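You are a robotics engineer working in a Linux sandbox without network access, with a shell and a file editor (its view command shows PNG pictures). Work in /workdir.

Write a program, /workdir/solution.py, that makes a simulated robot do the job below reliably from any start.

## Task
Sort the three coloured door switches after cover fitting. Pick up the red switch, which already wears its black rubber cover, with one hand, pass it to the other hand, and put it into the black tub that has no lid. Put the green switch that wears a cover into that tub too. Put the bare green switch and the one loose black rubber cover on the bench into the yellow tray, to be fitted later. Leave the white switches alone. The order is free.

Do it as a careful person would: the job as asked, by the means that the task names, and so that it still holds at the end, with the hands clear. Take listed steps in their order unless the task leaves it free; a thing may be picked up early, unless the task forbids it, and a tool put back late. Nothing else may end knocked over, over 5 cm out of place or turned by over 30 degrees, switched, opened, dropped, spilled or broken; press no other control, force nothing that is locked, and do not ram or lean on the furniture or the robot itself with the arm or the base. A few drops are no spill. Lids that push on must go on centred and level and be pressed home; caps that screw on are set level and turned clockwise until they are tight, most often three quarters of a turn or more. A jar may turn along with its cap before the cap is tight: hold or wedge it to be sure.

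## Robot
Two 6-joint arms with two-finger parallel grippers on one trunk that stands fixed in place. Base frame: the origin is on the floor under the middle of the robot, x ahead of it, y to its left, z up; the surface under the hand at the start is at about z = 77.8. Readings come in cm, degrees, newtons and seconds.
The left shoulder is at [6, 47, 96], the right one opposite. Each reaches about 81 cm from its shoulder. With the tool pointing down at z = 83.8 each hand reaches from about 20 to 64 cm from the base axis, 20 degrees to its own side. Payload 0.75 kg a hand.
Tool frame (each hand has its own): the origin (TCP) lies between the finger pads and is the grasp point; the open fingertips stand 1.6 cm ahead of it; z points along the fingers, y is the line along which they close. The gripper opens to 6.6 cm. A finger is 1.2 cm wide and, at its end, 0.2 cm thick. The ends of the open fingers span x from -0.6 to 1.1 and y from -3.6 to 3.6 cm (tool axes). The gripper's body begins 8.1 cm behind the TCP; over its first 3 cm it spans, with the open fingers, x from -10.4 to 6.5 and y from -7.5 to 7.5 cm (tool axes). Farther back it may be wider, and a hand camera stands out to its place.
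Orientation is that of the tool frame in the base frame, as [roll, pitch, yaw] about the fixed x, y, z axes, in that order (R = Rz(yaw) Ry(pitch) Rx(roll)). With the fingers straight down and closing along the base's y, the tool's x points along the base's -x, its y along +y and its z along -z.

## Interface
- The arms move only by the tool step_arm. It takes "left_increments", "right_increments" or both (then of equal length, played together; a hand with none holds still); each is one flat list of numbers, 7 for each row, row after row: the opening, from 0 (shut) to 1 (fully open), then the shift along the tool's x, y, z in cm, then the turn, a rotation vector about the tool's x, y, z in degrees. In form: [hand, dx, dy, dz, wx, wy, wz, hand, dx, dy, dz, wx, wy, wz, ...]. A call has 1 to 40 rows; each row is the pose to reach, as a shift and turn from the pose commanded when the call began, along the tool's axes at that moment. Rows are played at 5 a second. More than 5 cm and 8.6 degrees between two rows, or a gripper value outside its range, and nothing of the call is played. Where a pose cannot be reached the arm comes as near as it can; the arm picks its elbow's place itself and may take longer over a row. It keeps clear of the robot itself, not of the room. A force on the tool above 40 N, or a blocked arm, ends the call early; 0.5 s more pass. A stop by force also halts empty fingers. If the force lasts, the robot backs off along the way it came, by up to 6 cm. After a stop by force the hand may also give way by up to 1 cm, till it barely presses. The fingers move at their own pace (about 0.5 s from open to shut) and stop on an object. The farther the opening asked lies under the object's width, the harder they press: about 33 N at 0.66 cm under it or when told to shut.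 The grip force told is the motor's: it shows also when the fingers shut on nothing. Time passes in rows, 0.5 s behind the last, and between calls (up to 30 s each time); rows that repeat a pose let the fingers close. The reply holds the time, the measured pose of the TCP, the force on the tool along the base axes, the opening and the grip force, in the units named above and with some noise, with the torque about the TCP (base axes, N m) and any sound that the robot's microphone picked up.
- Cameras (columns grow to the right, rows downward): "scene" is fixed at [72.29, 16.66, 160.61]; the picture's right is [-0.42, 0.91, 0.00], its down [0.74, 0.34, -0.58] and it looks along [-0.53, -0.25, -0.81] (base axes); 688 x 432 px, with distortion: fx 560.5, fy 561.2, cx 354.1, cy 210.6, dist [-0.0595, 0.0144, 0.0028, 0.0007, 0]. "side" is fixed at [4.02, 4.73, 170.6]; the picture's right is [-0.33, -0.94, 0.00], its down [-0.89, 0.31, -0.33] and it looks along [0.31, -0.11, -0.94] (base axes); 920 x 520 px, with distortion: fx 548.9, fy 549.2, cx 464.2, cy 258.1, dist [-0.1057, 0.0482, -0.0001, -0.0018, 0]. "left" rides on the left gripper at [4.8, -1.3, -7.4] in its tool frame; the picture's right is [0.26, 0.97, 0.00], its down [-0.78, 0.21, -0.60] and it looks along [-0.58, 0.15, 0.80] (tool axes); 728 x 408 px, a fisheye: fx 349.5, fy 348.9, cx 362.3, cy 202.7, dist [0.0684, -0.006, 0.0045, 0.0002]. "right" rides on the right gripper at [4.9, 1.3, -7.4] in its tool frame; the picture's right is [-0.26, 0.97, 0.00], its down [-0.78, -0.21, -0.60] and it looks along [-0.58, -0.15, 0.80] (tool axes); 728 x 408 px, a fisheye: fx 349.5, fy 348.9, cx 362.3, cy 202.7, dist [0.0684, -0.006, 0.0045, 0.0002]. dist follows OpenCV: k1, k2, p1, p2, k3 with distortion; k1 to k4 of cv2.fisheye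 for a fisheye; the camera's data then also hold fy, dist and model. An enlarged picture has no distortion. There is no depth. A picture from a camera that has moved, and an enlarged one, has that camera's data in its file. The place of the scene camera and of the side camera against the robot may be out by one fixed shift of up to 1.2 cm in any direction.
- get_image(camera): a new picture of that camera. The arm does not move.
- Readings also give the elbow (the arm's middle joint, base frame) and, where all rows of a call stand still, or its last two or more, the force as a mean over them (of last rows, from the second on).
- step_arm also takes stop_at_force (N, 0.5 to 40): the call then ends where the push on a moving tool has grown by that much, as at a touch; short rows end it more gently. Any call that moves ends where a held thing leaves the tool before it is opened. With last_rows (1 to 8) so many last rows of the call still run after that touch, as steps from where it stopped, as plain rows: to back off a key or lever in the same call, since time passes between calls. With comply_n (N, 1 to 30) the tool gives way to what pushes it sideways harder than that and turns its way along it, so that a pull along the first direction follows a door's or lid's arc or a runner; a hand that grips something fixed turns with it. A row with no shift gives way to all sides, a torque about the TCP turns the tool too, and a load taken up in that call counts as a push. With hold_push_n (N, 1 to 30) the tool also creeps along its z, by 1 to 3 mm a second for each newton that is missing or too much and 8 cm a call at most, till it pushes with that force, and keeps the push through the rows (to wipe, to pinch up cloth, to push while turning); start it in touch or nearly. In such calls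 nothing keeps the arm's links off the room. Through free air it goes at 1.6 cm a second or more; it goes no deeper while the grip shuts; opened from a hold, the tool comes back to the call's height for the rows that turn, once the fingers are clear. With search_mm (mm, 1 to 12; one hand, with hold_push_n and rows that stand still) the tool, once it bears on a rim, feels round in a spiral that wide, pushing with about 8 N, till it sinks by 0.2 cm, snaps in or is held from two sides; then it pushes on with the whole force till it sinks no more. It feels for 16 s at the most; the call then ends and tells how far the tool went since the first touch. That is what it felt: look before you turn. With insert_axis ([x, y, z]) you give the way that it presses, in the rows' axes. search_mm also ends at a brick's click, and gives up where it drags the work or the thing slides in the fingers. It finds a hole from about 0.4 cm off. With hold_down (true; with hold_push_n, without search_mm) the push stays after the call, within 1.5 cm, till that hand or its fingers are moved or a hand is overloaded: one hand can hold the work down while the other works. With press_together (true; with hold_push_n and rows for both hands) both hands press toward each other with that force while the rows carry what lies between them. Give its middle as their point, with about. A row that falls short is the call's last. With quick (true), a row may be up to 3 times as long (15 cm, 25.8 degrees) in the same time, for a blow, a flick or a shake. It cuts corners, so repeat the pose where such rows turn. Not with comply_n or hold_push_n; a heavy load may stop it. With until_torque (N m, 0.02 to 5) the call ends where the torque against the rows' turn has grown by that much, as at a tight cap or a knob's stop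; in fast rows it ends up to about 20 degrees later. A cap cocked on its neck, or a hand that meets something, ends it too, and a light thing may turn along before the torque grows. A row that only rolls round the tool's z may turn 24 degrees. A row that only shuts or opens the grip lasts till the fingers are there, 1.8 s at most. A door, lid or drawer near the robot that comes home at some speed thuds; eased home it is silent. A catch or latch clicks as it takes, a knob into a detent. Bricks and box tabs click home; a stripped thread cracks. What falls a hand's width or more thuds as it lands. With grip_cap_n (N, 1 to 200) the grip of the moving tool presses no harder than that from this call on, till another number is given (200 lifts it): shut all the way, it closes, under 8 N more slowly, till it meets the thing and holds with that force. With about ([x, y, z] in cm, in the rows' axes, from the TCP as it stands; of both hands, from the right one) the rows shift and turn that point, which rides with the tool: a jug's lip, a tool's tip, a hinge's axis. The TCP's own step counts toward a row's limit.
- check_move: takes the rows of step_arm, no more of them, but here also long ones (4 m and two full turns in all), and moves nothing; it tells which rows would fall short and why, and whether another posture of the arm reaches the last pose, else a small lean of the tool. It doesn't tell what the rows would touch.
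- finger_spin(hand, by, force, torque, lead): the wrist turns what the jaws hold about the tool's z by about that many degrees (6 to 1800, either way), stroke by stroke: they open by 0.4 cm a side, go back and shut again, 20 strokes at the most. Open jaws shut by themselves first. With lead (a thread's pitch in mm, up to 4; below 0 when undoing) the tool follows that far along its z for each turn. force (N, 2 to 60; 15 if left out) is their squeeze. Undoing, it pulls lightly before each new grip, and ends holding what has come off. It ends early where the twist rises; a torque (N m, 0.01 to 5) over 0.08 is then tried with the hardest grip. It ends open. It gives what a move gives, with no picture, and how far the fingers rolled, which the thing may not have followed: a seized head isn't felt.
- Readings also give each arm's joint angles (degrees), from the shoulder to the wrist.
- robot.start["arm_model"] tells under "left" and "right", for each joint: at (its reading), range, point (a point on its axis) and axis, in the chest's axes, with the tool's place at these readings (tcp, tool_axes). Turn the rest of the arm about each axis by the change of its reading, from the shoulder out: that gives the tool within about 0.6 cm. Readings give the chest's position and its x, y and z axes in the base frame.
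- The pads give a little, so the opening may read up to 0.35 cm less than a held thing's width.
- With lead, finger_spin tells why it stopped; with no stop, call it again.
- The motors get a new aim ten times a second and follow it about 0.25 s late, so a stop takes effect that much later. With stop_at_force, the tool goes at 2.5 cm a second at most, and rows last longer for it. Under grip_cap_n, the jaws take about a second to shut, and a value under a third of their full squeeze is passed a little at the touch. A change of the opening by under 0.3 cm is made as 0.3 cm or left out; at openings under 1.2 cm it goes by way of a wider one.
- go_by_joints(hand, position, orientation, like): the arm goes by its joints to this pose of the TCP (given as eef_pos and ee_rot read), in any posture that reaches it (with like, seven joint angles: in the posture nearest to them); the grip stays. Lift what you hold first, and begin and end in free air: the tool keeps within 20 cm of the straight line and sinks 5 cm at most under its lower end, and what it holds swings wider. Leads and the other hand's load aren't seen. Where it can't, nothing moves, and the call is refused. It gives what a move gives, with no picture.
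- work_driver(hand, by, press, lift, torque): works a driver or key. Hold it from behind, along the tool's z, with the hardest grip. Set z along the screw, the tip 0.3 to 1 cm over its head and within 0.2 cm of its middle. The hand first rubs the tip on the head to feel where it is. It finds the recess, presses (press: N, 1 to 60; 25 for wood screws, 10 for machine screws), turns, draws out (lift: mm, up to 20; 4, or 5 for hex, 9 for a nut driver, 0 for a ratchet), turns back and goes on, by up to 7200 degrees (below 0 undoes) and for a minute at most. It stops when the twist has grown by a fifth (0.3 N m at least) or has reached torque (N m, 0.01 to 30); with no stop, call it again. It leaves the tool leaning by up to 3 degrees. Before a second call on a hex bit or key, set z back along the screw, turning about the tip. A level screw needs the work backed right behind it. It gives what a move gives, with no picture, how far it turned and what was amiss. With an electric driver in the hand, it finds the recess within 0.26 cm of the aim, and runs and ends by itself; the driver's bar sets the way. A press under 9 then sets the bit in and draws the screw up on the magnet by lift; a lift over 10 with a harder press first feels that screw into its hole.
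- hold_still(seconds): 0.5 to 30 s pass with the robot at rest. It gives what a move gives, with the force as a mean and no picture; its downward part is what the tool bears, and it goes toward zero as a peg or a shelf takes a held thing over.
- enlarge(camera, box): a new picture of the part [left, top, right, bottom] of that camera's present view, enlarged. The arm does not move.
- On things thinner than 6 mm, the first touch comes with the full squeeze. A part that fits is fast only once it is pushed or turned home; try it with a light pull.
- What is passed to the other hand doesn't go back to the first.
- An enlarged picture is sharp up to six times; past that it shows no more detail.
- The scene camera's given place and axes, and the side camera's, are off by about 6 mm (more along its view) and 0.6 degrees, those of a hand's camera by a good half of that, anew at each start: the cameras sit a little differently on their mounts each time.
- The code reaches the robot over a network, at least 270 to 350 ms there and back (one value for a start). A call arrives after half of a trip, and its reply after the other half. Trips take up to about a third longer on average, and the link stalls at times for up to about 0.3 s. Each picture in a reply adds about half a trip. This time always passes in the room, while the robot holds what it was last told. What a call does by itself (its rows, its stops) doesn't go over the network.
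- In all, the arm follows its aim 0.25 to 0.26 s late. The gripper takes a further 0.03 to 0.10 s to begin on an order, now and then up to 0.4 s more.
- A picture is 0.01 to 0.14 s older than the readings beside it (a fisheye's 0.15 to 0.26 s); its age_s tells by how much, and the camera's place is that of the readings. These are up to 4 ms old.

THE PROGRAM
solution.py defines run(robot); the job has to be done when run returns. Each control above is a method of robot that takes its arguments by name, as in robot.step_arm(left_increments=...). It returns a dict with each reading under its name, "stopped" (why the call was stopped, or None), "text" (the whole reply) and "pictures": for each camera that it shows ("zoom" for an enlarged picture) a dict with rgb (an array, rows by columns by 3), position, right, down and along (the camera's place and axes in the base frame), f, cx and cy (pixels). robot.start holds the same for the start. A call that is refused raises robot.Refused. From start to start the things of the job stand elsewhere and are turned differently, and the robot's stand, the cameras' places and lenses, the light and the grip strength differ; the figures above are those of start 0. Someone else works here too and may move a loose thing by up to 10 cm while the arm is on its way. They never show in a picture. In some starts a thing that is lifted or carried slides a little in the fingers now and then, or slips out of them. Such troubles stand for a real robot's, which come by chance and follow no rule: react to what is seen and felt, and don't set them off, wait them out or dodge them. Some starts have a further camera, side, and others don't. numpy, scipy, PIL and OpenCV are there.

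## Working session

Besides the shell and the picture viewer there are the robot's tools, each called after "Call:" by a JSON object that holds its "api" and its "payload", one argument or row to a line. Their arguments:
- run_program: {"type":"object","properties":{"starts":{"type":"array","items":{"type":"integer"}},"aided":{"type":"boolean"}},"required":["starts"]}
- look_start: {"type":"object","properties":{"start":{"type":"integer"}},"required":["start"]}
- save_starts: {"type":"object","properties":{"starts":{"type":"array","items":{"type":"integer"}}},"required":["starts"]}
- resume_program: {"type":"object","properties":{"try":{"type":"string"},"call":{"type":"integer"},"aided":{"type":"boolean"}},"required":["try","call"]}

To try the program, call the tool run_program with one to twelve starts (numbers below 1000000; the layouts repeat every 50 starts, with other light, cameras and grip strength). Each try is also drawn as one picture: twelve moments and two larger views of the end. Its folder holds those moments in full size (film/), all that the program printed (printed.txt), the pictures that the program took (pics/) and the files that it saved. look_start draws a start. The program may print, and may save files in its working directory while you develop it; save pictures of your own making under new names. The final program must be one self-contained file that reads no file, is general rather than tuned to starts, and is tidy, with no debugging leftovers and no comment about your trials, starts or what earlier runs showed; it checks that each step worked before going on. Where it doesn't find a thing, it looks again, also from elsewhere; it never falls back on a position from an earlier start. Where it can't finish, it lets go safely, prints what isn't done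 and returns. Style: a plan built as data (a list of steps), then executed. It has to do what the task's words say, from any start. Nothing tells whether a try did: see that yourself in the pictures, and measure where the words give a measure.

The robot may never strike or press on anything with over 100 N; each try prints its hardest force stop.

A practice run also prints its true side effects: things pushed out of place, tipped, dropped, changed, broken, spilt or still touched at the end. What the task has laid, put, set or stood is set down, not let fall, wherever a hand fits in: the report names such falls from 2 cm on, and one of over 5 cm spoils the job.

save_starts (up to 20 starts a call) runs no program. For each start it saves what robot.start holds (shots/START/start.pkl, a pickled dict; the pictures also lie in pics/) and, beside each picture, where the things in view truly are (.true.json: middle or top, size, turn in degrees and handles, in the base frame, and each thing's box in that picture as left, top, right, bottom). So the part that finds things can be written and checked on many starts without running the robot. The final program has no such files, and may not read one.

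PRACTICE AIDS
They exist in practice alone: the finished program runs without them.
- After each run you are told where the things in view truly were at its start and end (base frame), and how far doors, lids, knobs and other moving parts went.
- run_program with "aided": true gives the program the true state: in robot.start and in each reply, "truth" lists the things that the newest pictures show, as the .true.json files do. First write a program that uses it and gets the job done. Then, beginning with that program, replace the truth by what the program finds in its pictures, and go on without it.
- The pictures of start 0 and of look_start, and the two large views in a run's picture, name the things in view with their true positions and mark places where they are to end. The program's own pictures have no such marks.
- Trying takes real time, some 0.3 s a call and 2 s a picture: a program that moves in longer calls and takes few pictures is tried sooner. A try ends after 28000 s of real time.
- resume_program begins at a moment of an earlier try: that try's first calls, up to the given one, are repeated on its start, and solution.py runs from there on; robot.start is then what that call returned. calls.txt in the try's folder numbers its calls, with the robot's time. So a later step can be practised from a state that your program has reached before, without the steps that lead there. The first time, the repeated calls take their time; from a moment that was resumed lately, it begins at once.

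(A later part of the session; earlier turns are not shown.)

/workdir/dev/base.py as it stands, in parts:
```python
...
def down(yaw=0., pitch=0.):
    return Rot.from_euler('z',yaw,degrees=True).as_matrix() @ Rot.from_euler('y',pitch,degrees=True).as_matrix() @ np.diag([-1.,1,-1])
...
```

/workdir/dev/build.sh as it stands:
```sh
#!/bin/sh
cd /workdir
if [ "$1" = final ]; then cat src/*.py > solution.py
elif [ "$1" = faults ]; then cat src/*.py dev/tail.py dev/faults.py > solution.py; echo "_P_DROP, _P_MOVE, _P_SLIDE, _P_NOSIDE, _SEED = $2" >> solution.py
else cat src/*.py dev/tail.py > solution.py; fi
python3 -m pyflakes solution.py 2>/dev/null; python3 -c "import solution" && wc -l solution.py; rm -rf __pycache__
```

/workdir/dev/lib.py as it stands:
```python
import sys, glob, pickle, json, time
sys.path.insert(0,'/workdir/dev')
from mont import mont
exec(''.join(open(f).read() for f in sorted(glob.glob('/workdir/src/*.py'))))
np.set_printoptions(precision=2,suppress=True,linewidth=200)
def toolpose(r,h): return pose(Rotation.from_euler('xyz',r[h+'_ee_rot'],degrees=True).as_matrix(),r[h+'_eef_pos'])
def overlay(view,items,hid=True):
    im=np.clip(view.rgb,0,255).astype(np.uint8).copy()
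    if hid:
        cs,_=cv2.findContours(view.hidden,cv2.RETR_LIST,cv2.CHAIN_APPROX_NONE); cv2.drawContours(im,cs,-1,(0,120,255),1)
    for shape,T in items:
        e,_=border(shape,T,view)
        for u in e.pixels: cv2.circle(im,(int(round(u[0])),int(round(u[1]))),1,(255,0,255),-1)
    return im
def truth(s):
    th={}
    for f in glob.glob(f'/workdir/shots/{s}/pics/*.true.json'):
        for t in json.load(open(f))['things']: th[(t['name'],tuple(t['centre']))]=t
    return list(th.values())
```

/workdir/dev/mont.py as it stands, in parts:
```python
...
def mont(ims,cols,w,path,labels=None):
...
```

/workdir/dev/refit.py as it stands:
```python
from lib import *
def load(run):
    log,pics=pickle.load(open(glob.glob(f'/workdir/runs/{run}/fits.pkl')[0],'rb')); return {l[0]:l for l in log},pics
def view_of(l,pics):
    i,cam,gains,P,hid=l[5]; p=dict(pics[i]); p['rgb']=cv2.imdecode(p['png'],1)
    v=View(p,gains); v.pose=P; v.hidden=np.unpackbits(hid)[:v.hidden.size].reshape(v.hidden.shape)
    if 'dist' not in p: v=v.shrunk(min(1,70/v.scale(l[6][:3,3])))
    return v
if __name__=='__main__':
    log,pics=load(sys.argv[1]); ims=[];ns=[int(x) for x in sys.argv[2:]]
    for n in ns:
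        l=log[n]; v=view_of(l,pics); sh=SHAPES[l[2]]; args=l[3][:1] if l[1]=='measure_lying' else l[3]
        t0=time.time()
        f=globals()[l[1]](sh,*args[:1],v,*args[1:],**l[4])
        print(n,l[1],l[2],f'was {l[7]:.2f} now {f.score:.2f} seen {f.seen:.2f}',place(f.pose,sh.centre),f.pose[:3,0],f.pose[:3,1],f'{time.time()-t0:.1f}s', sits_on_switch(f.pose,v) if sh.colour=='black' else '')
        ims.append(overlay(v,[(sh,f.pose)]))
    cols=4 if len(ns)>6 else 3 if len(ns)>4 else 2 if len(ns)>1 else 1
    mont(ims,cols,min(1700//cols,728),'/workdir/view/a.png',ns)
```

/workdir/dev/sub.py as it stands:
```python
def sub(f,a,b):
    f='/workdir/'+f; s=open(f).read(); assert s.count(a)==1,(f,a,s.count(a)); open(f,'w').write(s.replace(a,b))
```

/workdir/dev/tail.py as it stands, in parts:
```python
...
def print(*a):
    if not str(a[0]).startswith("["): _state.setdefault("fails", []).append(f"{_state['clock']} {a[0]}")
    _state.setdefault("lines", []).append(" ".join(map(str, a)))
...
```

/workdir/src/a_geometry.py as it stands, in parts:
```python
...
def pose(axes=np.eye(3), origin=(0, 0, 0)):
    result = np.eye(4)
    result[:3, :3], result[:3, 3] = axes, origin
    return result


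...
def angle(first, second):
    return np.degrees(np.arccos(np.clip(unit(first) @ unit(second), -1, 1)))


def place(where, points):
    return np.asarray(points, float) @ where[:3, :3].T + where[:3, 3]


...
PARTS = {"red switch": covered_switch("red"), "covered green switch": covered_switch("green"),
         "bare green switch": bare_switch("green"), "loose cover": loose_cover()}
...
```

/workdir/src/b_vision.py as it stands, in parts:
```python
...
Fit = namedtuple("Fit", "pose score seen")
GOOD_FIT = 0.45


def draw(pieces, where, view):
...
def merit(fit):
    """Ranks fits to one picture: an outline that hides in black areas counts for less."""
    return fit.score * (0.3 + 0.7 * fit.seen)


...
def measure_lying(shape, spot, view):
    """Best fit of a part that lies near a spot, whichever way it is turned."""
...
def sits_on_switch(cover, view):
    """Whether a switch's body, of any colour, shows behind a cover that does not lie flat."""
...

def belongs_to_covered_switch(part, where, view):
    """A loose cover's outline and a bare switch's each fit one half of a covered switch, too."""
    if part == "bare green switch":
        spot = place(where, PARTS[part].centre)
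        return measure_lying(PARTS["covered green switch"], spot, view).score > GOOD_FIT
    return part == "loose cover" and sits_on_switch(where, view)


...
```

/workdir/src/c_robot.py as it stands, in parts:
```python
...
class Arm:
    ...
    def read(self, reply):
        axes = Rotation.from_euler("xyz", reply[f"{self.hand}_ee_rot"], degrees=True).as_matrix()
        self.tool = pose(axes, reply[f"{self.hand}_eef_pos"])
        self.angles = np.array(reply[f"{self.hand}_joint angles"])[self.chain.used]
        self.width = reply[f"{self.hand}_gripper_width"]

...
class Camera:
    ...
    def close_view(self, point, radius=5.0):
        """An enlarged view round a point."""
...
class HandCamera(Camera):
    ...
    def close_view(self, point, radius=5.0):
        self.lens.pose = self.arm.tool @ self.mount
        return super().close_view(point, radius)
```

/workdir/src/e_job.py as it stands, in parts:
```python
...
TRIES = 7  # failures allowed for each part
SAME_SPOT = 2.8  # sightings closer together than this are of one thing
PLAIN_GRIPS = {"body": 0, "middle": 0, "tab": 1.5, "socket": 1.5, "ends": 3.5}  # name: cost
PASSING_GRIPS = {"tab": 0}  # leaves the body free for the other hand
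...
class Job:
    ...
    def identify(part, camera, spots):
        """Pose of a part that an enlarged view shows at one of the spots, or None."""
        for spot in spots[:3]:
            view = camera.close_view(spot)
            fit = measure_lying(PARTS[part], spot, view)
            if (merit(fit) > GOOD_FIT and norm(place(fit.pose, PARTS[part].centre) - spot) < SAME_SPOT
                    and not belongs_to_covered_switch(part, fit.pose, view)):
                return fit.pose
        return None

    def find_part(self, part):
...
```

View /workdir/view/a.png

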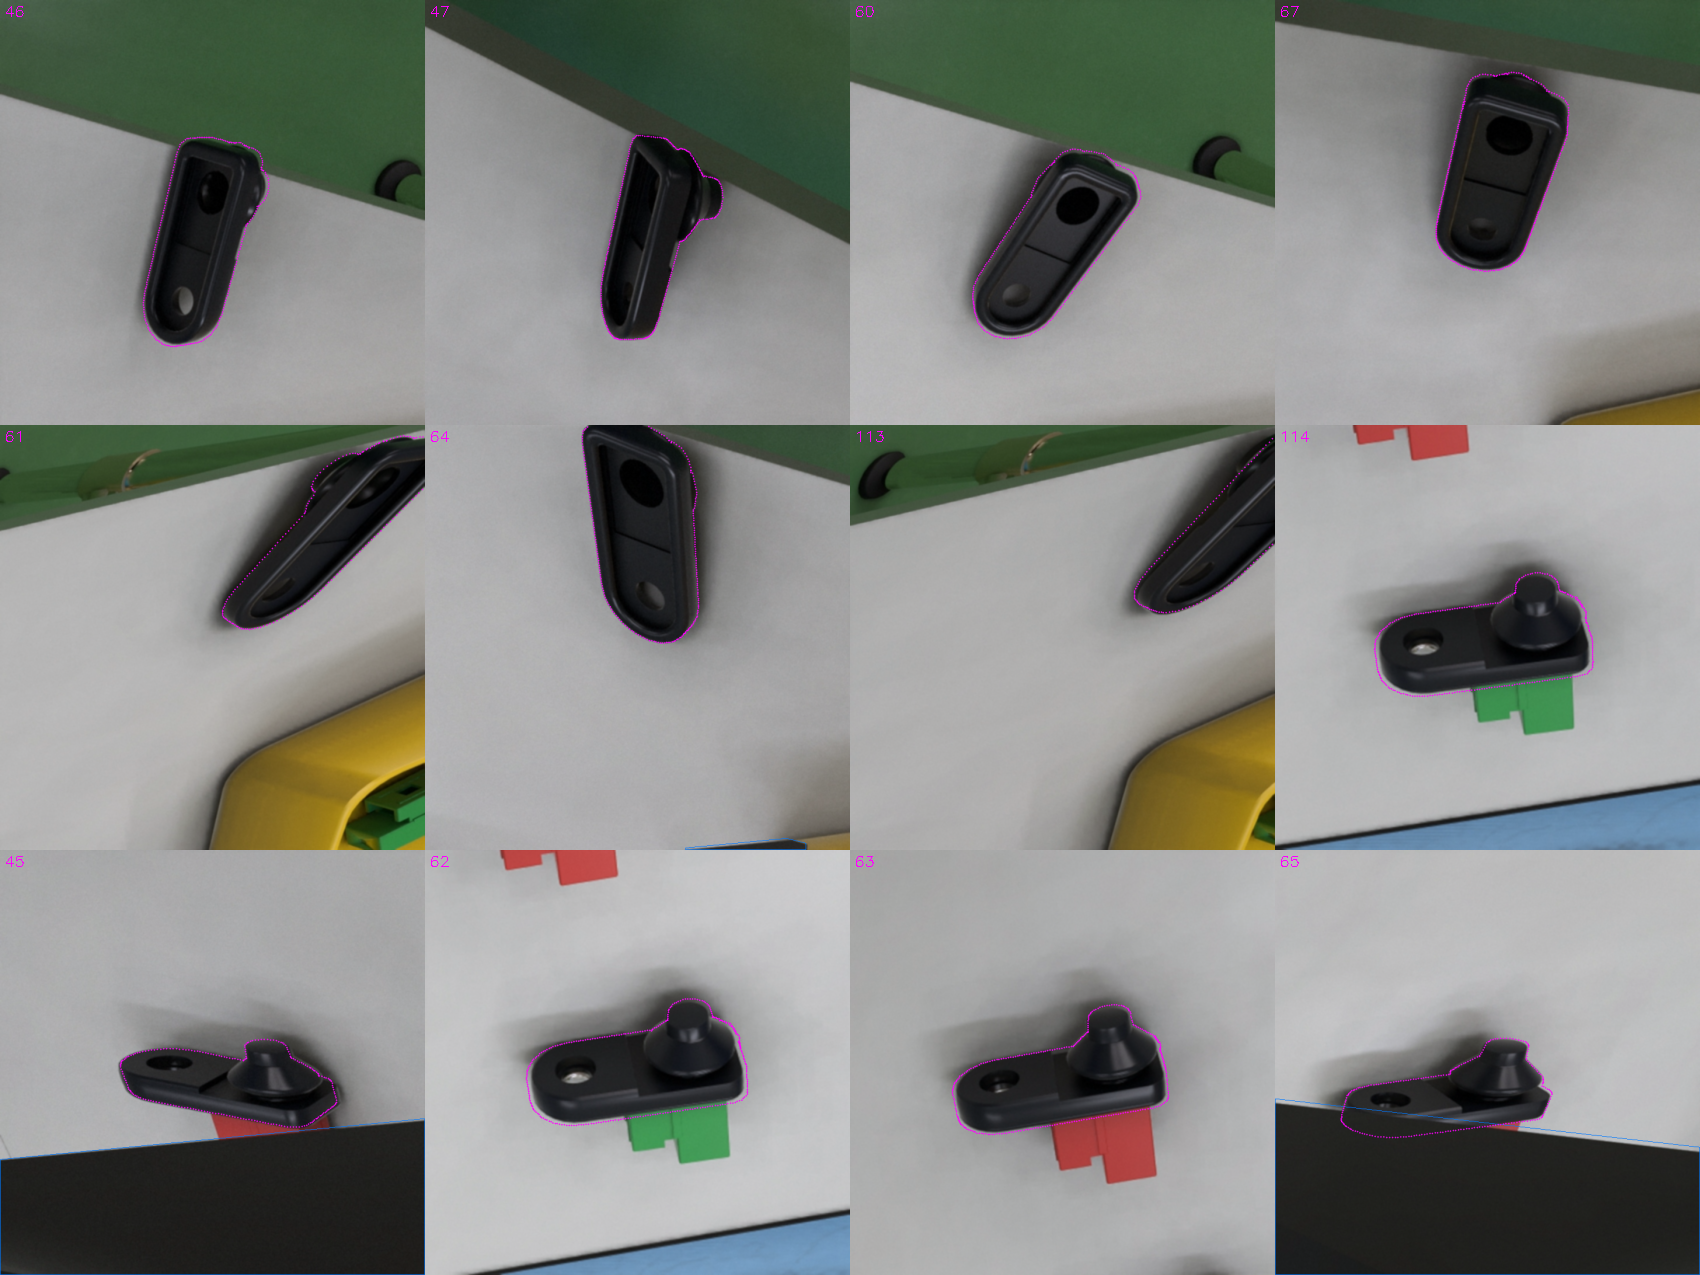

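```bash
cd /workdir && nproc && cat > dev/t12.py <<'EOF'
from refit import *
from multiprocessing import Pool
cv2.setNumThreads(1)
def one(run):
    out=[]
    try: log,pics=load(run)
    except Exception: return out
    for n,l in log.items():
        if l[1]=='measure_lying' and l[5] is not None:
            try: v=view_of(l,pics)
            except Exception: continue
            spot=l[3][0]; f=measure_lying(PARTS['loose cover'],spot,v)
            ok=merit(f)>GOOD_FIT and norm(place(f.pose,PARTS['loose cover'].centre)-spot)<SAME_SPOT and not belongs_to_covered_switch('loose cover',f.pose,v)
            flat=angle(l[6][:3,1],Z)<15
            out.append((run,n,l[5][1],l[2],round(l[7],2),flat,bool(ok),round(merit(f),2),f.pose[:3,1].round(2),spot.round(1)))
    return out
if __name__=='__main__':
    runs=[r.split('/')[-1] for r in sorted(glob.glob('/workdir/runs/0*')) if int(r.split('/')[-1][:3])>=8]
    with Pool(int(sys.argv[1])) as p: res=sum(p.map(one,runs,1),[])
    pickle.dump(res,open('/workdir/dev/t12.pkl','wb'))
    print(len(res))
    for r in res:
        expect=r[3]=='loose cover' and r[5] and r[4]>0.6
        if r[6]!=expect: print(*r)
EOF
OMP_NUM_THREADS=1 OPENBLAS_NUM_THREADS=1 timeout 570 python3 dev/t12.py $(nproc)
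```

```text
2
905
008_start10 22 side loose cover 0.78 False True 0.75 [-0.01 -0.    1.  ] [30.6  6.9 78.8]
008_start5 33 scene loose cover 0.51 True True 0.5 [ 0. -0.  1.] [47.5 31.2 78.8]
008_start5 77 scene loose cover 0.51 True True 0.51 [ 0. -0.  1.] [47.5 31.2 78.8]
008_start6 94 scene bare green switch 0.26 False True 0.47 [ 0.06 -0.35 -0.93] [41.8  2.1 78.8]
008_start6 97 left bare green switch 0.43 False True 0.59 [ 0.81 -0.1  -0.58] [41.7  1.5 78.8]
008_start6 98 left bare green switch 0.07 False True 0.77 [0.23 0.03 0.97] [36.7 24.8 78.8]
008_start6 100 right bare green switch 0.01 False True 0.51 [ 0.22  0.82 -0.53] [44.2 11.2 78.8]
008_start6 105 scene bare green switch 0.29 False True 0.48 [0. 0. 1.] [41.8  2.2 78.8]
008_start6 108 left bare green switch 0.43 False True 0.61 [ 0.82 -0.08 -0.57] [41.7  1.5 78.8]
008_start6 109 left bare green switch 0.06 False True 0.77 [0.23 0.03 0.97] [36.7 24.8 78.8]
008_start6 111 right bare green switch 0.01 False True 0.49 [ 0.08  0.85 -0.53] [44.2 11.1 78.8]
008_start6 119 left bare green switch 0.44 False True 0.61 [ 0.82 -0.08 -0.57] [41.7  1.5 78.8]
008_start6 120 left bare green switch 0.07 False True 0.76 [0.21 0.03 0.98] [36.7 24.8 78.8]
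008_start6 122 right bare green switch 0.01 False True 0.5 [ 0.22  0.82 -0.53] [44.1 11.2 78.8]
008_start6 124 left bare green switch 0.05 False True 0.46 [-0.04  1.    0.02] [39.6 25.4 78.8]
008_start6 127 scene bare green switch 0.26 False True 0.47 [-0.02 -0.84 -0.55] [41.7  2.1 78.8]
008_start6 130 left bare green switch 0.41 False True 0.61 [ 0.81 -0.09 -0.58] [41.7  1.5 78.8]
008_start6 131 left bare green switch 0.07 False True 0.76 [0.23 0.03 0.97] [36.7 24.8 78.8]
008_start6 133 right bare green switch 0.01 False True 0.5 [ 0.23  0.82 -0.53] [44.1 11.1 78.8]
008_start6 135 left bare green switch 0.05 False True 0.47 [-0.87  0.45  0.2 ] [39.8 25.2 78.8]
008_start6 138 scene bare green switch 0.26 False True 0.48 [-0.01 -0.84 -0.53] [41.8  2.1 78.8]
008_start6 141 left bare green switch 0.43 False True 0.6 [ 0.82 -0.07 -0.56] [41.7  1.5 78.8]
008_start6 142 left bare green switch 0.08 False True 0.77 [0.23 0.03 0.97] [36.7 24.8 78.8]
008_start6 144 right bare green switch 0.01 False True 0.51 [ 0.22  0.82 -0.53] [44.1 11.2 78.8]
008_start6 146 left bare green switch 0.05 False True 0.49 [-0.87  0.46  0.19] [39.9 25.1 78.8]
008_start6 152 left bare green switch 0.42 False True 0.59 [ 0.81 -0.1  -0.58] [41.7  1.5 78.8]
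008_start6 153 left bare green switch 0.08 False True 0.77 [0.23 0.03 0.97] [36.8 24.8 78.8]
008_start6 155 right bare green switch 0.01 False True 0.5 [ 0.23  0.82 -0.53] [44.2 11.2 78.8]
008_start6 157 left bare green switch 0.05 False True 0.46 [-0.88  0.46  0.11] [39.7 25.2 78.8]
008_start7 22 side loose cover 0.85 False True 0.87 [-0.12  0.4  -0.91] [30.2  0.4 78.8]
008_start9 35 side loose cover 0.58 True True 0.57 [-0.04  0.04  1.  ] [46.4 27.9 78.8]
009_start1 39 scene loose cover 0.52 True True 0.52 [0.02 0.04 1.  ] [43.8 31.3 78.8]
009_start1 86 scene loose cover 0.52 True True 0.53 [0.02 0.04 1.  ] [43.8 31.3 78.8]
009_start17 24 side loose cover 0.96 False True 0.65 [ 0.07  0.33 -0.94] [ 37.7 -41.4  78.8]
009_start18 24 side loose cover 0.94 False True 0.94 [ 0.03  0.31 -0.95] [30.1 -5.2 78.8]
010_start25 78 scene loose cover 0.46 True True 0.46 [-0.03 -0.04  1.  ] [39.9 33.8 78.8]
010_start26 5 scene bare green switch 0.4 False True 0.45 [-0.79  0.61 -0.06] [30.5  6.3 78.8]
010_start26 39 scene loose cover 0.58 True True 0.6 [-0.01 -0.05  1.  ] [41.3 29.2 78.8]
010_start26 82 scene loose cover 0.57 True True 0.59 [-0.01 -0.05  1.  ] [41.3 29.2 78.8]
012_start27 135 scene red switch 0.76 False True 0.46 [-0.34 -0.77 -0.53] [45.4  1.3 78.8]
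012_start29 59 scene loose cover 0.51 True True 0.52 [-0.01  0.02  1.  ] [41.9 21.1 78.8]
013_start27 46 left loose cover 0.75 False True 0.93 [-0.15  0.84 -0.52] [27.2 12.2 78.8]
013_start27 47 left loose cover 0.75 False True 0.94 [-0.16  0.81 -0.57] [27.4 12.6 78.9]
013_start27 60 left loose cover 0.95 False True 0.86 [-0.3   0.   -0.95] [27.5 13.4 78.8]
013_start27 61 right loose cover 0.98 False True 0.78 [-0.33  0.13 -0.93] [29.5 15.2 78.8]
013_start27 64 left loose cover 0.99 False True 0.81 [-0.28  0.07 -0.96] [28.7 13.7 78.8]
013_start27 66 left loose cover 0.97 False True 0.8 [-0.27  0.08 -0.96] [30.  14.4 78.8]
013_start27 67 left loose cover 0.98 False True 0.98 [-0.3   0.06 -0.95] [29.3 14.3 78.5]
013_start27 76 right loose cover 0.98 False True 0.74 [-0.33  0.14 -0.93] [29.4 15.  78.8]
013_start27 80 left loose cover 0.89 False True 0.47 [ 0.73 -0.68  0.  ] [44.9  4.4 78.8]
013_start27 97 left loose cover 0.93 False True 0.85 [-0.32 -0.   -0.95] [27.5 13.4 78.8]
013_start27 98 right loose cover 0.98 False True 0.75 [-0.34  0.15 -0.93] [29.6 15.1 78.8]
013_start27 101 left loose cover 0.98 False True 0.84 [-0.27  0.08 -0.96] [28.7 13.7 78.8]
013_start27 103 left loose cover 0.99 False True 0.81 [-0.27  0.08 -0.96] [29.9 14.4 78.8]
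013_start27 104 left loose cover 0.99 False True 0.98 [-0.31  0.06 -0.95] [29.2 14.3 78.5]
013_start27 117 left loose cover 0.85 False True 0.45 [ 0.71 -0.7   0.  ] [44.8  4.3 78.8]
013_start27 134 left loose cover 0.94 False True 0.85 [-0.32 -0.   -0.95] [27.5 13.4 78.8]
013_start27 135 right loose cover 0.97 False True 0.73 [-0.33  0.14 -0.93] [29.7 15.  78.8]
013_start27 138 left loose cover 0.98 False True 0.82 [-0.28  0.05 -0.96] [28.7 13.7 78.8]
013_start27 140 left loose cover 0.99 False True 0.81 [-0.27  0.08 -0.96] [29.8 14.4 78.8]
013_start27 141 left loose cover 0.98 False True 0.98 [-0.3   0.08 -0.95] [29.2 14.3 78.5]
013_start30 51 scene loose cover 0.51 False True 0.77 [-0.1  -0.82 -0.56] [26.7 12.6 78.8]
013_start30 52 left loose cover 0.72 False True 0.87 [-0.09 -0.82 -0.57] [28.  13.8 78.8]
013_start30 66 scene loose cover 0.51 False True 0.5 [-0.21 -0.28 -0.94] [39.9 23.7 78.8]
013_start30 68 side loose cover 0.89 False True 0.88 [-0.31 -0.17 -0.94] [41.7 24.2 78.8]
013_start30 70 left loose cover 0.86 False True 0.86 [-0.12 -0.24 -0.96] [41.3 24.3 78.8]
013_start30 72 left loose cover 0.88 False True 0.88 [-0.12 -0.27 -0.95] [41.3 24.7 78.8]
013_start30 76 scene loose cover 0.51 False True 0.5 [-0.21 -0.27 -0.94] [39.9 23.7 78.8]
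013_start30 78 side loose cover 0.89 False True 0.88 [-0.31 -0.17 -0.94] [41.7 24.2 78.8]
013_start30 80 left loose cover 0.86 False True 0.86 [-0.16 -0.25 -0.95] [41.4 24.4 78.8]
013_start30 82 left loose cover 0.9 False True 0.9 [-0.15 -0.26 -0.95] [41.4 24.8 78.8]
013_start30 83 scene loose cover 0.51 False True 0.5 [-0.21 -0.27 -0.94] [39.9 23.7 78.8]
013_start30 91 left loose cover 0.63 False True 0.61 [-0.16 -0.25 -0.96] [41.5 24.6 78.8]
013_start30 93 left loose cover 0.96 False True 0.57 [ 0.13 -0.83 -0.54] [38.4  5.2 78.8]
013_start30 95 left loose cover 0.62 False True 0.61 [-0.17 -0.22 -0.96] [41.6 25.1 78.8]
013_start30 99 left loose cover 0.89 False True 0.88 [-0.12 -0.28 -0.95] [41.1 24.5 78.8]
013_start30 101 left loose cover 0.6 False True 0.58 [-0.3  -0.21 -0.93] [40.8 23.9 78.8]
013_start30 102 left loose cover 0.65 False True 0.64 [-0.18 -0.23 -0.95] [41.  25.1 78.8]
013_start30 108 scene loose cover 0.51 False True 0.5 [-0.21 -0.28 -0.94] [39.9 23.7 78.8]
013_start30 110 side loose cover 0.89 False True 0.88 [-0.31 -0.18 -0.94] [41.6 24.2 78.8]
013_start30 112 left loose cover 0.87 False True 0.87 [-0.16 -0.26 -0.95] [41.4 24.5 78.8]
013_start30 114 left loose cover 0.9 False True 0.9 [-0.16 -0.26 -0.95] [41.4 24.7 78.8]
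013_start30 115 scene loose cover 0.5 False True 0.5 [-0.21 -0.27 -0.94] [39.9 23.7 78.8]
013_start30 123 left loose cover 0.62 False True 0.62 [-0.16 -0.25 -0.96] [41.5 24.6 78.8]
013_start30 130 scene loose cover 0.51 False True 0.5 [-0.21 -0.27 -0.94] [39.9 23.7 78.8]
013_start30 132 side loose cover 0.89 False True 0.88 [-0.31 -0.18 -0.94] [41.7 24.2 78.8]
013_start30 134 left loose cover 0.87 False True 0.86 [-0.16 -0.26 -0.95] [41.4 24.4 78.8]
013_start30 136 left loose cover 0.9 False True 0.89 [-0.15 -0.26 -0.95] [41.4 24.7 78.8]
013_start30 137 scene loose cover 0.51 False True 0.5 [-0.21 -0.27 -0.94] [39.9 23.7 78.8]
013_start30 147 scene loose cover 0.51 False True 0.5 [-0.21 -0.27 -0.94] [39.9 23.7 78.8]
013_start30 149 side loose cover 0.89 False True 0.88 [-0.31 -0.18 -0.94] [41.7 24.2 78.8]
013_start30 151 left loose cover 0.86 False True 0.86 [-0.16 -0.26 -0.95] [41.4 24.4 78.8]
013_start30 153 left loose cover 0.9 False True 0.89 [-0.14 -0.27 -0.95] [41.4 24.8 78.8]
013_start30 154 scene loose cover 0.51 False True 0.5 [-0.21 -0.27 -0.94] [39.9 23.7 78.8]
013_start30 162 left loose cover 0.62 False True 0.61 [-0.16 -0.25 -0.96] [41.5 24.6 78.8]
013_start30 165 left loose cover 0.9 False True 0.9 [-0.2  -0.25 -0.95] [41.1 24.2 78.8]
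013_start30 166 left loose cover 0.9 False True 0.9 [-0.2  -0.25 -0.95] [41.9 25.7 79.3]
013_start30 170 scene loose cover 0.51 False True 0.5 [-0.21 -0.27 -0.94] [39.9 23.7 78.8]
013_start30 172 side loose cover 0.89 False True 0.88 [-0.31 -0.18 -0.94] [41.7 24.2 78.8]
013_start30 174 left loose cover 0.86 False True 0.86 [-0.16 -0.25 -0.95] [41.4 24.4 78.8]
013_start30 176 left loose cover 0.9 False True 0.9 [-0.15 -0.26 -0.95] [41.4 24.7 78.8]
013_start30 177 scene loose cover 0.51 False True 0.5 [-0.21 -0.28 -0.94] [39.9 23.7 78.8]
013_start32 62 scene loose cover 0.7 False True 0.64 [0.98 0.21 0.01] [39.1 32.  78.8]
013_start32 65 scene loose cover 0.7 False True 0.65 [0.98 0.21 0.01] [39.1 32.  78.8]
013_start32 135 scene loose cover 0.71 False True 0.65 [0.98 0.21 0.01] [39.1 32.1 78.8]
```

```bash
cd /workdir && cat > dev/t13.py <<'EOF'
from refit import *
res=pickle.load(open('/workdir/dev/t12.pkl','rb'))
for r in res:
    if r[3]=='loose cover' and r[5] and r[4]>0.6 and r[8][2]<0.96: print('changed',*r)
ims=[];tags=[]
for a in sys.argv[1:]:
    run,n=a.split(':'); log,pics=load(run); l=log[int(n)]; v=view_of(l,pics); sh=PARTS['loose cover']
    f=measure_lying(sh,l[3][0],v); ims.append(overlay(v,[(sh,f.pose)])); tags.append(f'{a} {f.score:.2f} {f.seen:.2f} {sits_on_switch(f.pose,v)}')
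mont(ims,4,400,'/workdir/view/a.png',tags)
EOF
python3 dev/t13.py 008_start6:94 008_start6:97 008_start6:98 008_start6:100 008_start6:124 013_start27:80 013_start30:93 012_start27:135 010_start26:5 009_start17:24 013_start32:62 013_start30:52
```

```text
changed 008_start6 160 scene loose cover 0.75 True True 0.69 [ 0.01  0.29 -0.96] [39.1 25.1 78.8]
changed 008_start8 34 scene loose cover 0.64 True True 0.67 [ 0.71 -0.28 -0.65] [37.9 30.3 78.8]
changed 008_start8 81 scene loose cover 0.68 True True 0.7 [ 0.72 -0.29 -0.63] [37.9 30.3 78.8]
```

View /workdir/view/a.png

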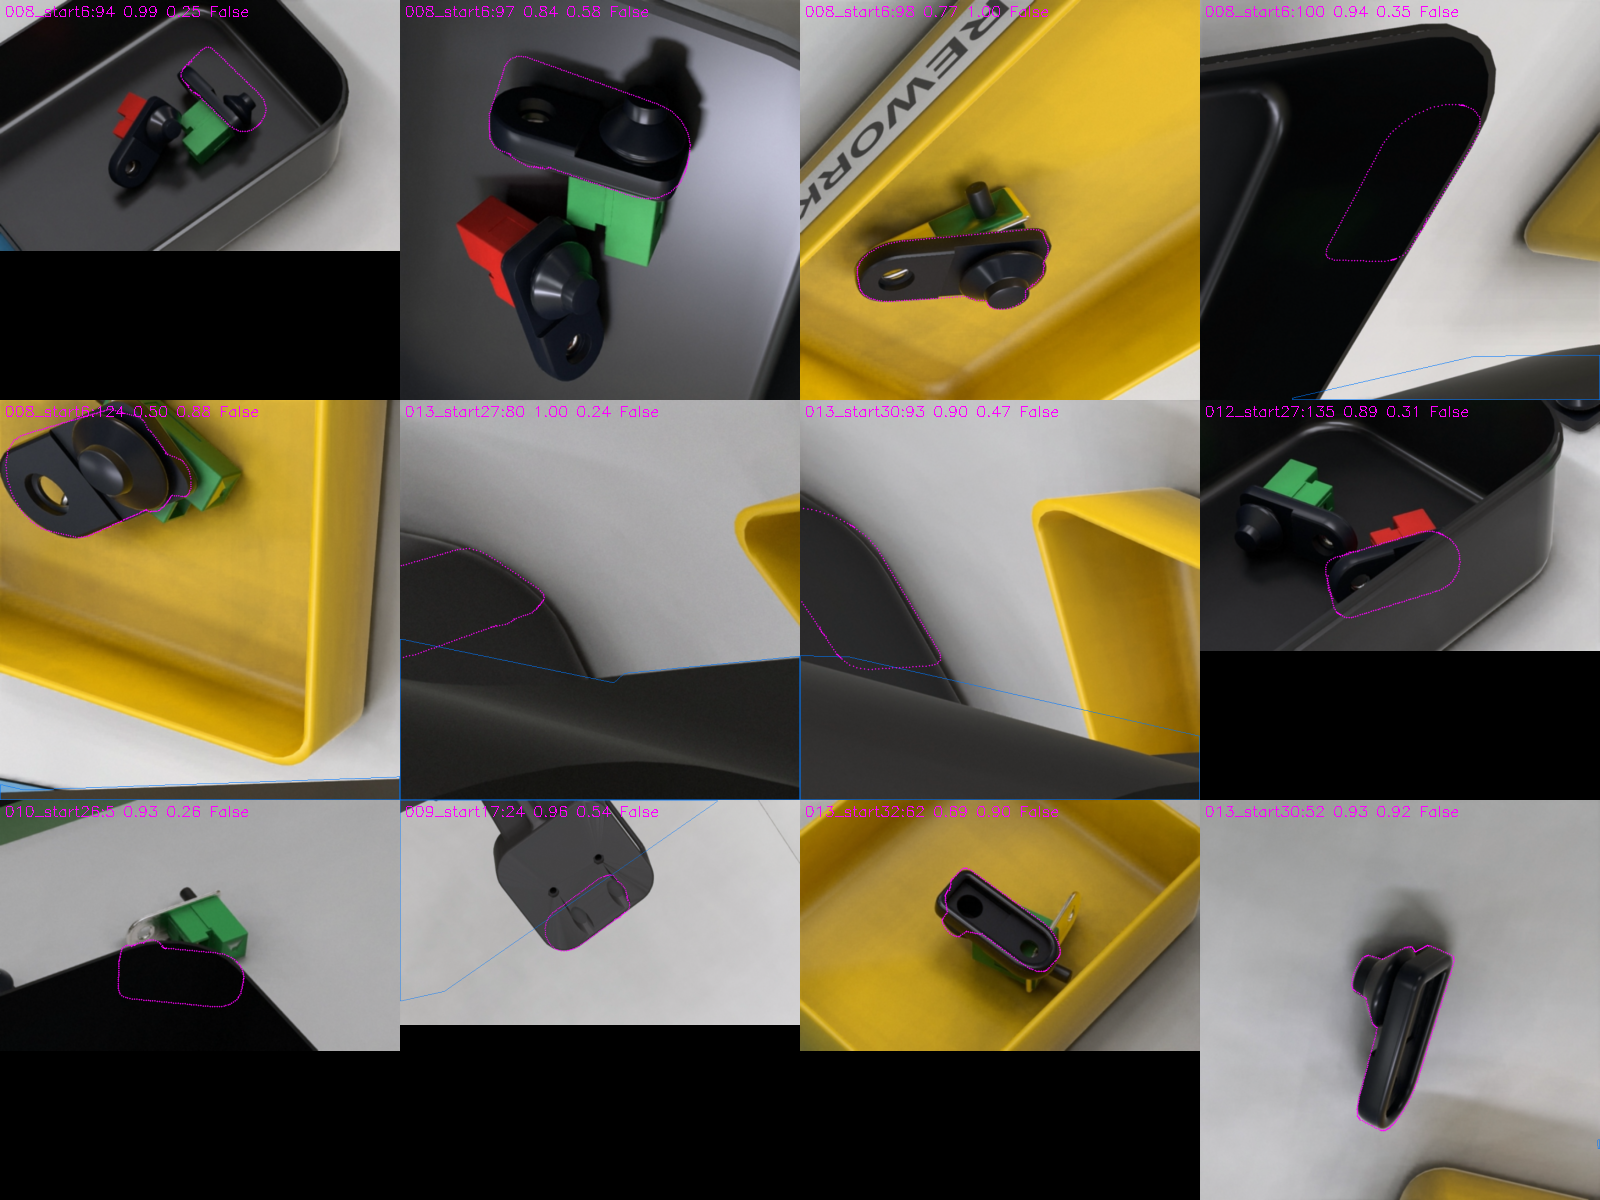

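```bash
cd /workdir && python3 - <<'EOF'
import sys; sys.path.insert(0,'dev')
from sub import sub
sub('src/b_vision.py','''def belongs_to_covered_switch(part, where, view):
    """A loose cover's outline and a bare switch's each fit one half of a covered switch, too."""
    if part == "bare green switch":
        spot = place(where, PARTS[part].centre)
        return measure_lying(PARTS["covered green switch"], spot, view).score > GOOD_FIT
    return part == "loose cover" and sits_on_switch(where, view)
''','''def recognise(part, spot, view):
    """Pose of this very part at a spot, or None.

    The outlines of a bare switch and of a loose cover also fit one half of a covered switch each,
    and the cover's fits any black corner; such matches are turned down.
    """
    fit = measure_lying(PARTS[part], spot, view)
    middle = place(fit.pose, PARTS[part].centre)
    if merit(fit) < GOOD_FIT or norm(middle - spot) > SAME_SPOT:
        return None
    if part == "loose cover" and (fit.seen < 0.65 or sits_on_switch(fit.pose, view)):
        return None
    if (part == "bare green switch"
            and measure_lying(PARTS["covered green switch"], middle, view).score > GOOD_FIT):
        return None
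    return fit.pose
''')
sub('src/b_vision.py','''GOOD_FIT = 0.45
''','''GOOD_FIT = 0.45
SAME_SPOT = 2.8  # sightings closer together than this are of one thing
''')
sub('src/e_job.py','''SAME_SPOT = 2.8  # sightings closer together than this are of one thing
''','')
sub('src/e_job.py','''        for spot in spots[:3]:
            view = camera.close_view(spot)
            fit = measure_lying(PARTS[part], spot, view)
            if (merit(fit) > GOOD_FIT and norm(place(fit.pose, PARTS[part].centre) - spot) < SAME_SPOT
                    and not belongs_to_covered_switch(part, fit.pose, view)):
                return fit.pose
        return None
''','''        poses = (recognise(part, spot, camera.close_view(spot)) for spot in spots[:3])
        return next((where for where in poses if where is not None), None)
''')
EOF
python3 - <<'EOF'
import json,glob
for f in ['/workdir/shots/0/pics/000_side.true.json']:
    for t in json.load(open(f))['things']: print(t['name'],t['centre'],t.get('size'))
EOF
```

```text
red master switch [36.1, -23.4, 78.9] [4.5, 1.8, 2.8]
upper black tub [45.5, -4.1, 81.1] [14.5, 18.9, 6.3]
green master switch [45.1, -21.4, 78.9] [4.5, 1.8, 2.8]
green master switch [31.2, 5.6, 78.6] [4.5, 1.8, 2.8]
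yellow rework tray [32.0, 19.4, 80.0] [17.0, 12.0, 4.5]
rubber cover [30.0, -4.4, 78.6] [5.0, 2.2, 1.5]
switch plunger [29.3, 7.0, 78.7] None
cover's boot [30.0, -3.0, 79.6] None
cover's boot [33.4, -22.0, 78.9] None
rubber cover [34.4, -23.4, 78.9] [5.0, 2.2, 1.5]
rubber cover [43.4, -21.4, 78.9] [5.0, 2.2, 1.5]
```

View /workdir/start0/pics/000_side.png

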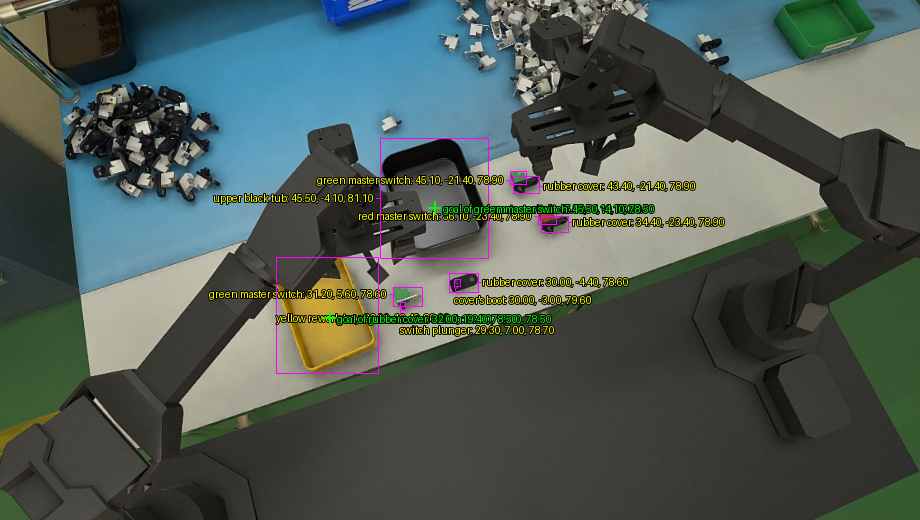

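```bash
cd /workdir && python3 - <<'EOF'
s=open('dev/t12.py').read()
s=s.replace("""ok=merit(f)>GOOD_FIT and norm(place(f.pose,PARTS['loose cover'].centre)-spot)<SAME_SPOT and not belongs_to_covered_switch('loose cover',f.pose,v)""","""ok=merit(f)>GOOD_FIT and norm(place(f.pose,PARTS['loose cover'].centre)-spot)<SAME_SPOT and f.seen>0.65 and not sits_on_switch(f.pose,v)""").replace("round(merit(f),2),","round(merit(f),2),round(f.seen,2),")
s=s.replace("if r[6]!=expect: print(*r)","if r[6]!=expect and not (r[0] in('013_start27','013_start30') and r[6] and r[7]>0.7): print(*r)\n    print('seen of accepted',np.percentile([r[8] for r in res if r[6] and r[5]],[0,1,5,25]))")
open('dev/t12.py','w').write(s)
EOF
OMP_NUM_THREADS=1 OPENBLAS_NUM_THREADS=1 timeout 570 python3 dev/t12.py 2; sh dev/build.sh faults "0.6, 0.2, 0.7, 0.3, 1"
```

```text
905
008_start10 22 side loose cover 0.78 False True 0.75 1.0 [-0.01 -0.    1.  ] [30.6  6.9 78.8]
008_start5 33 scene loose cover 0.51 True True 0.5 1.0 [ 0. -0.  1.] [47.5 31.2 78.8]
008_start5 77 scene loose cover 0.51 True True 0.51 1.0 [ 0. -0.  1.] [47.5 31.2 78.8]
008_start6 98 left bare green switch 0.07 False True 0.77 1.0 [0.23 0.03 0.97] [36.7 24.8 78.8]
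008_start6 109 left bare green switch 0.06 False True 0.77 1.0 [0.23 0.03 0.97] [36.7 24.8 78.8]
008_start6 120 left bare green switch 0.07 False True 0.76 1.0 [0.21 0.03 0.98] [36.7 24.8 78.8]
008_start6 124 left bare green switch 0.05 False True 0.46 0.88 [-0.04  1.    0.02] [39.6 25.4 78.8]
008_start6 131 left bare green switch 0.07 False True 0.76 1.0 [0.23 0.03 0.97] [36.7 24.8 78.8]
008_start6 135 left bare green switch 0.05 False True 0.47 0.87 [-0.87  0.45  0.2 ] [39.8 25.2 78.8]
008_start6 142 left bare green switch 0.08 False True 0.77 1.0 [0.23 0.03 0.97] [36.7 24.8 78.8]
008_start6 146 left bare green switch 0.05 False True 0.49 0.85 [-0.87  0.46  0.19] [39.9 25.1 78.8]
008_start6 153 left bare green switch 0.08 False True 0.77 1.0 [0.23 0.03 0.97] [36.8 24.8 78.8]
008_start6 157 left bare green switch 0.05 False True 0.46 0.83 [-0.88  0.46  0.11] [39.7 25.2 78.8]
008_start7 22 side loose cover 0.85 False True 0.87 1.0 [-0.12  0.4  -0.91] [30.2  0.4 78.8]
008_start9 35 side loose cover 0.58 True True 0.57 1.0 [-0.04  0.04  1.  ] [46.4 27.9 78.8]
009_start1 39 scene loose cover 0.52 True True 0.52 1.0 [0.02 0.04 1.  ] [43.8 31.3 78.8]
009_start1 86 scene loose cover 0.52 True True 0.53 1.0 [0.02 0.04 1.  ] [43.8 31.3 78.8]
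009_start18 24 side loose cover 0.94 False True 0.94 1.0 [ 0.03  0.31 -0.95] [30.1 -5.2 78.8]
010_start25 78 scene loose cover 0.46 True True 0.46 1.0 [-0.03 -0.04  1.  ] [39.9 33.8 78.8]
010_start26 39 scene loose cover 0.58 True True 0.6 1.0 [-0.01 -0.05  1.  ] [41.3 29.2 78.8]
010_start26 82 scene loose cover 0.57 True True 0.59 1.0 [-0.01 -0.05  1.  ] [41.3 29.2 78.8]
012_start29 59 scene loose cover 0.51 True True 0.52 1.0 [-0.01  0.02  1.  ] [41.9 21.1 78.8]
013_start30 66 scene loose cover 0.51 False True 0.5 1.0 [-0.21 -0.28 -0.94] [39.9 23.7 78.8]
013_start30 76 scene loose cover 0.51 False True 0.5 1.0 [-0.21 -0.27 -0.94] [39.9 23.7 78.8]
013_start30 83 scene loose cover 0.51 False True 0.5 1.0 [-0.21 -0.27 -0.94] [39.9 23.7 78.8]
013_start30 91 left loose cover 0.63 False True 0.61 1.0 [-0.16 -0.25 -0.96] [41.5 24.6 78.8]
013_start30 95 left loose cover 0.62 False True 0.61 1.0 [-0.17 -0.22 -0.96] [41.6 25.1 78.8]
013_start30 101 left loose cover 0.6 False True 0.58 1.0 [-0.3  -0.21 -0.93] [40.8 23.9 78.8]
013_start30 102 left loose cover 0.65 False True 0.64 1.0 [-0.18 -0.23 -0.95] [41.  25.1 78.8]
013_start30 108 scene loose cover 0.51 False True 0.5 1.0 [-0.21 -0.28 -0.94] [39.9 23.7 78.8]
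013_start30 115 scene loose cover 0.5 False True 0.5 1.0 [-0.21 -0.27 -0.94] [39.9 23.7 78.8]
013_start30 123 left loose cover 0.62 False True 0.62 1.0 [-0.16 -0.25 -0.96] [41.5 24.6 78.8]
013_start30 125 left loose cover 0.93 True False 0.53 0.37 [ 0.01 -0.    1.  ] [38.3  5.1 78.8]
013_start30 130 scene loose cover 0.51 False True 0.5 1.0 [-0.21 -0.27 -0.94] [39.9 23.7 78.8]
013_start30 137 scene loose cover 0.51 False True 0.5 1.0 [-0.21 -0.27 -0.94] [39.9 23.7 78.8]
013_start30 143 right loose cover 0.92 True False 0.54 0.42 [-0.1   0.01  0.99] [57.4 -9.7 78.8]
013_start30 147 scene loose cover 0.51 False True 0.5 1.0 [-0.21 -0.27 -0.94] [39.9 23.7 78.8]
013_start30 154 scene loose cover 0.51 False True 0.5 1.0 [-0.21 -0.27 -0.94] [39.9 23.7 78.8]
013_start30 162 left loose cover 0.62 False True 0.61 1.0 [-0.16 -0.25 -0.96] [41.5 24.6 78.8]
013_start30 170 scene loose cover 0.51 False True 0.5 1.0 [-0.21 -0.27 -0.94] [39.9 23.7 78.8]
013_start30 177 scene loose cover 0.51 False True 0.5 1.0 [-0.21 -0.28 -0.94] [39.9 23.7 78.8]
013_start32 62 scene loose cover 0.7 False True 0.64 0.9 [0.98 0.21 0.01] [39.1 32.  78.8]
013_start32 65 scene loose cover 0.7 False True 0.65 0.91 [0.98 0.21 0.01] [39.1 32.  78.8]
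013_start32 135 scene loose cover 0.71 False True 0.65 0.9 [0.98 0.21 0.01] [39.1 32.1 78.8]
seen of accepted [0.98 0.99 1.   1.  ]
1628 solution.py
```

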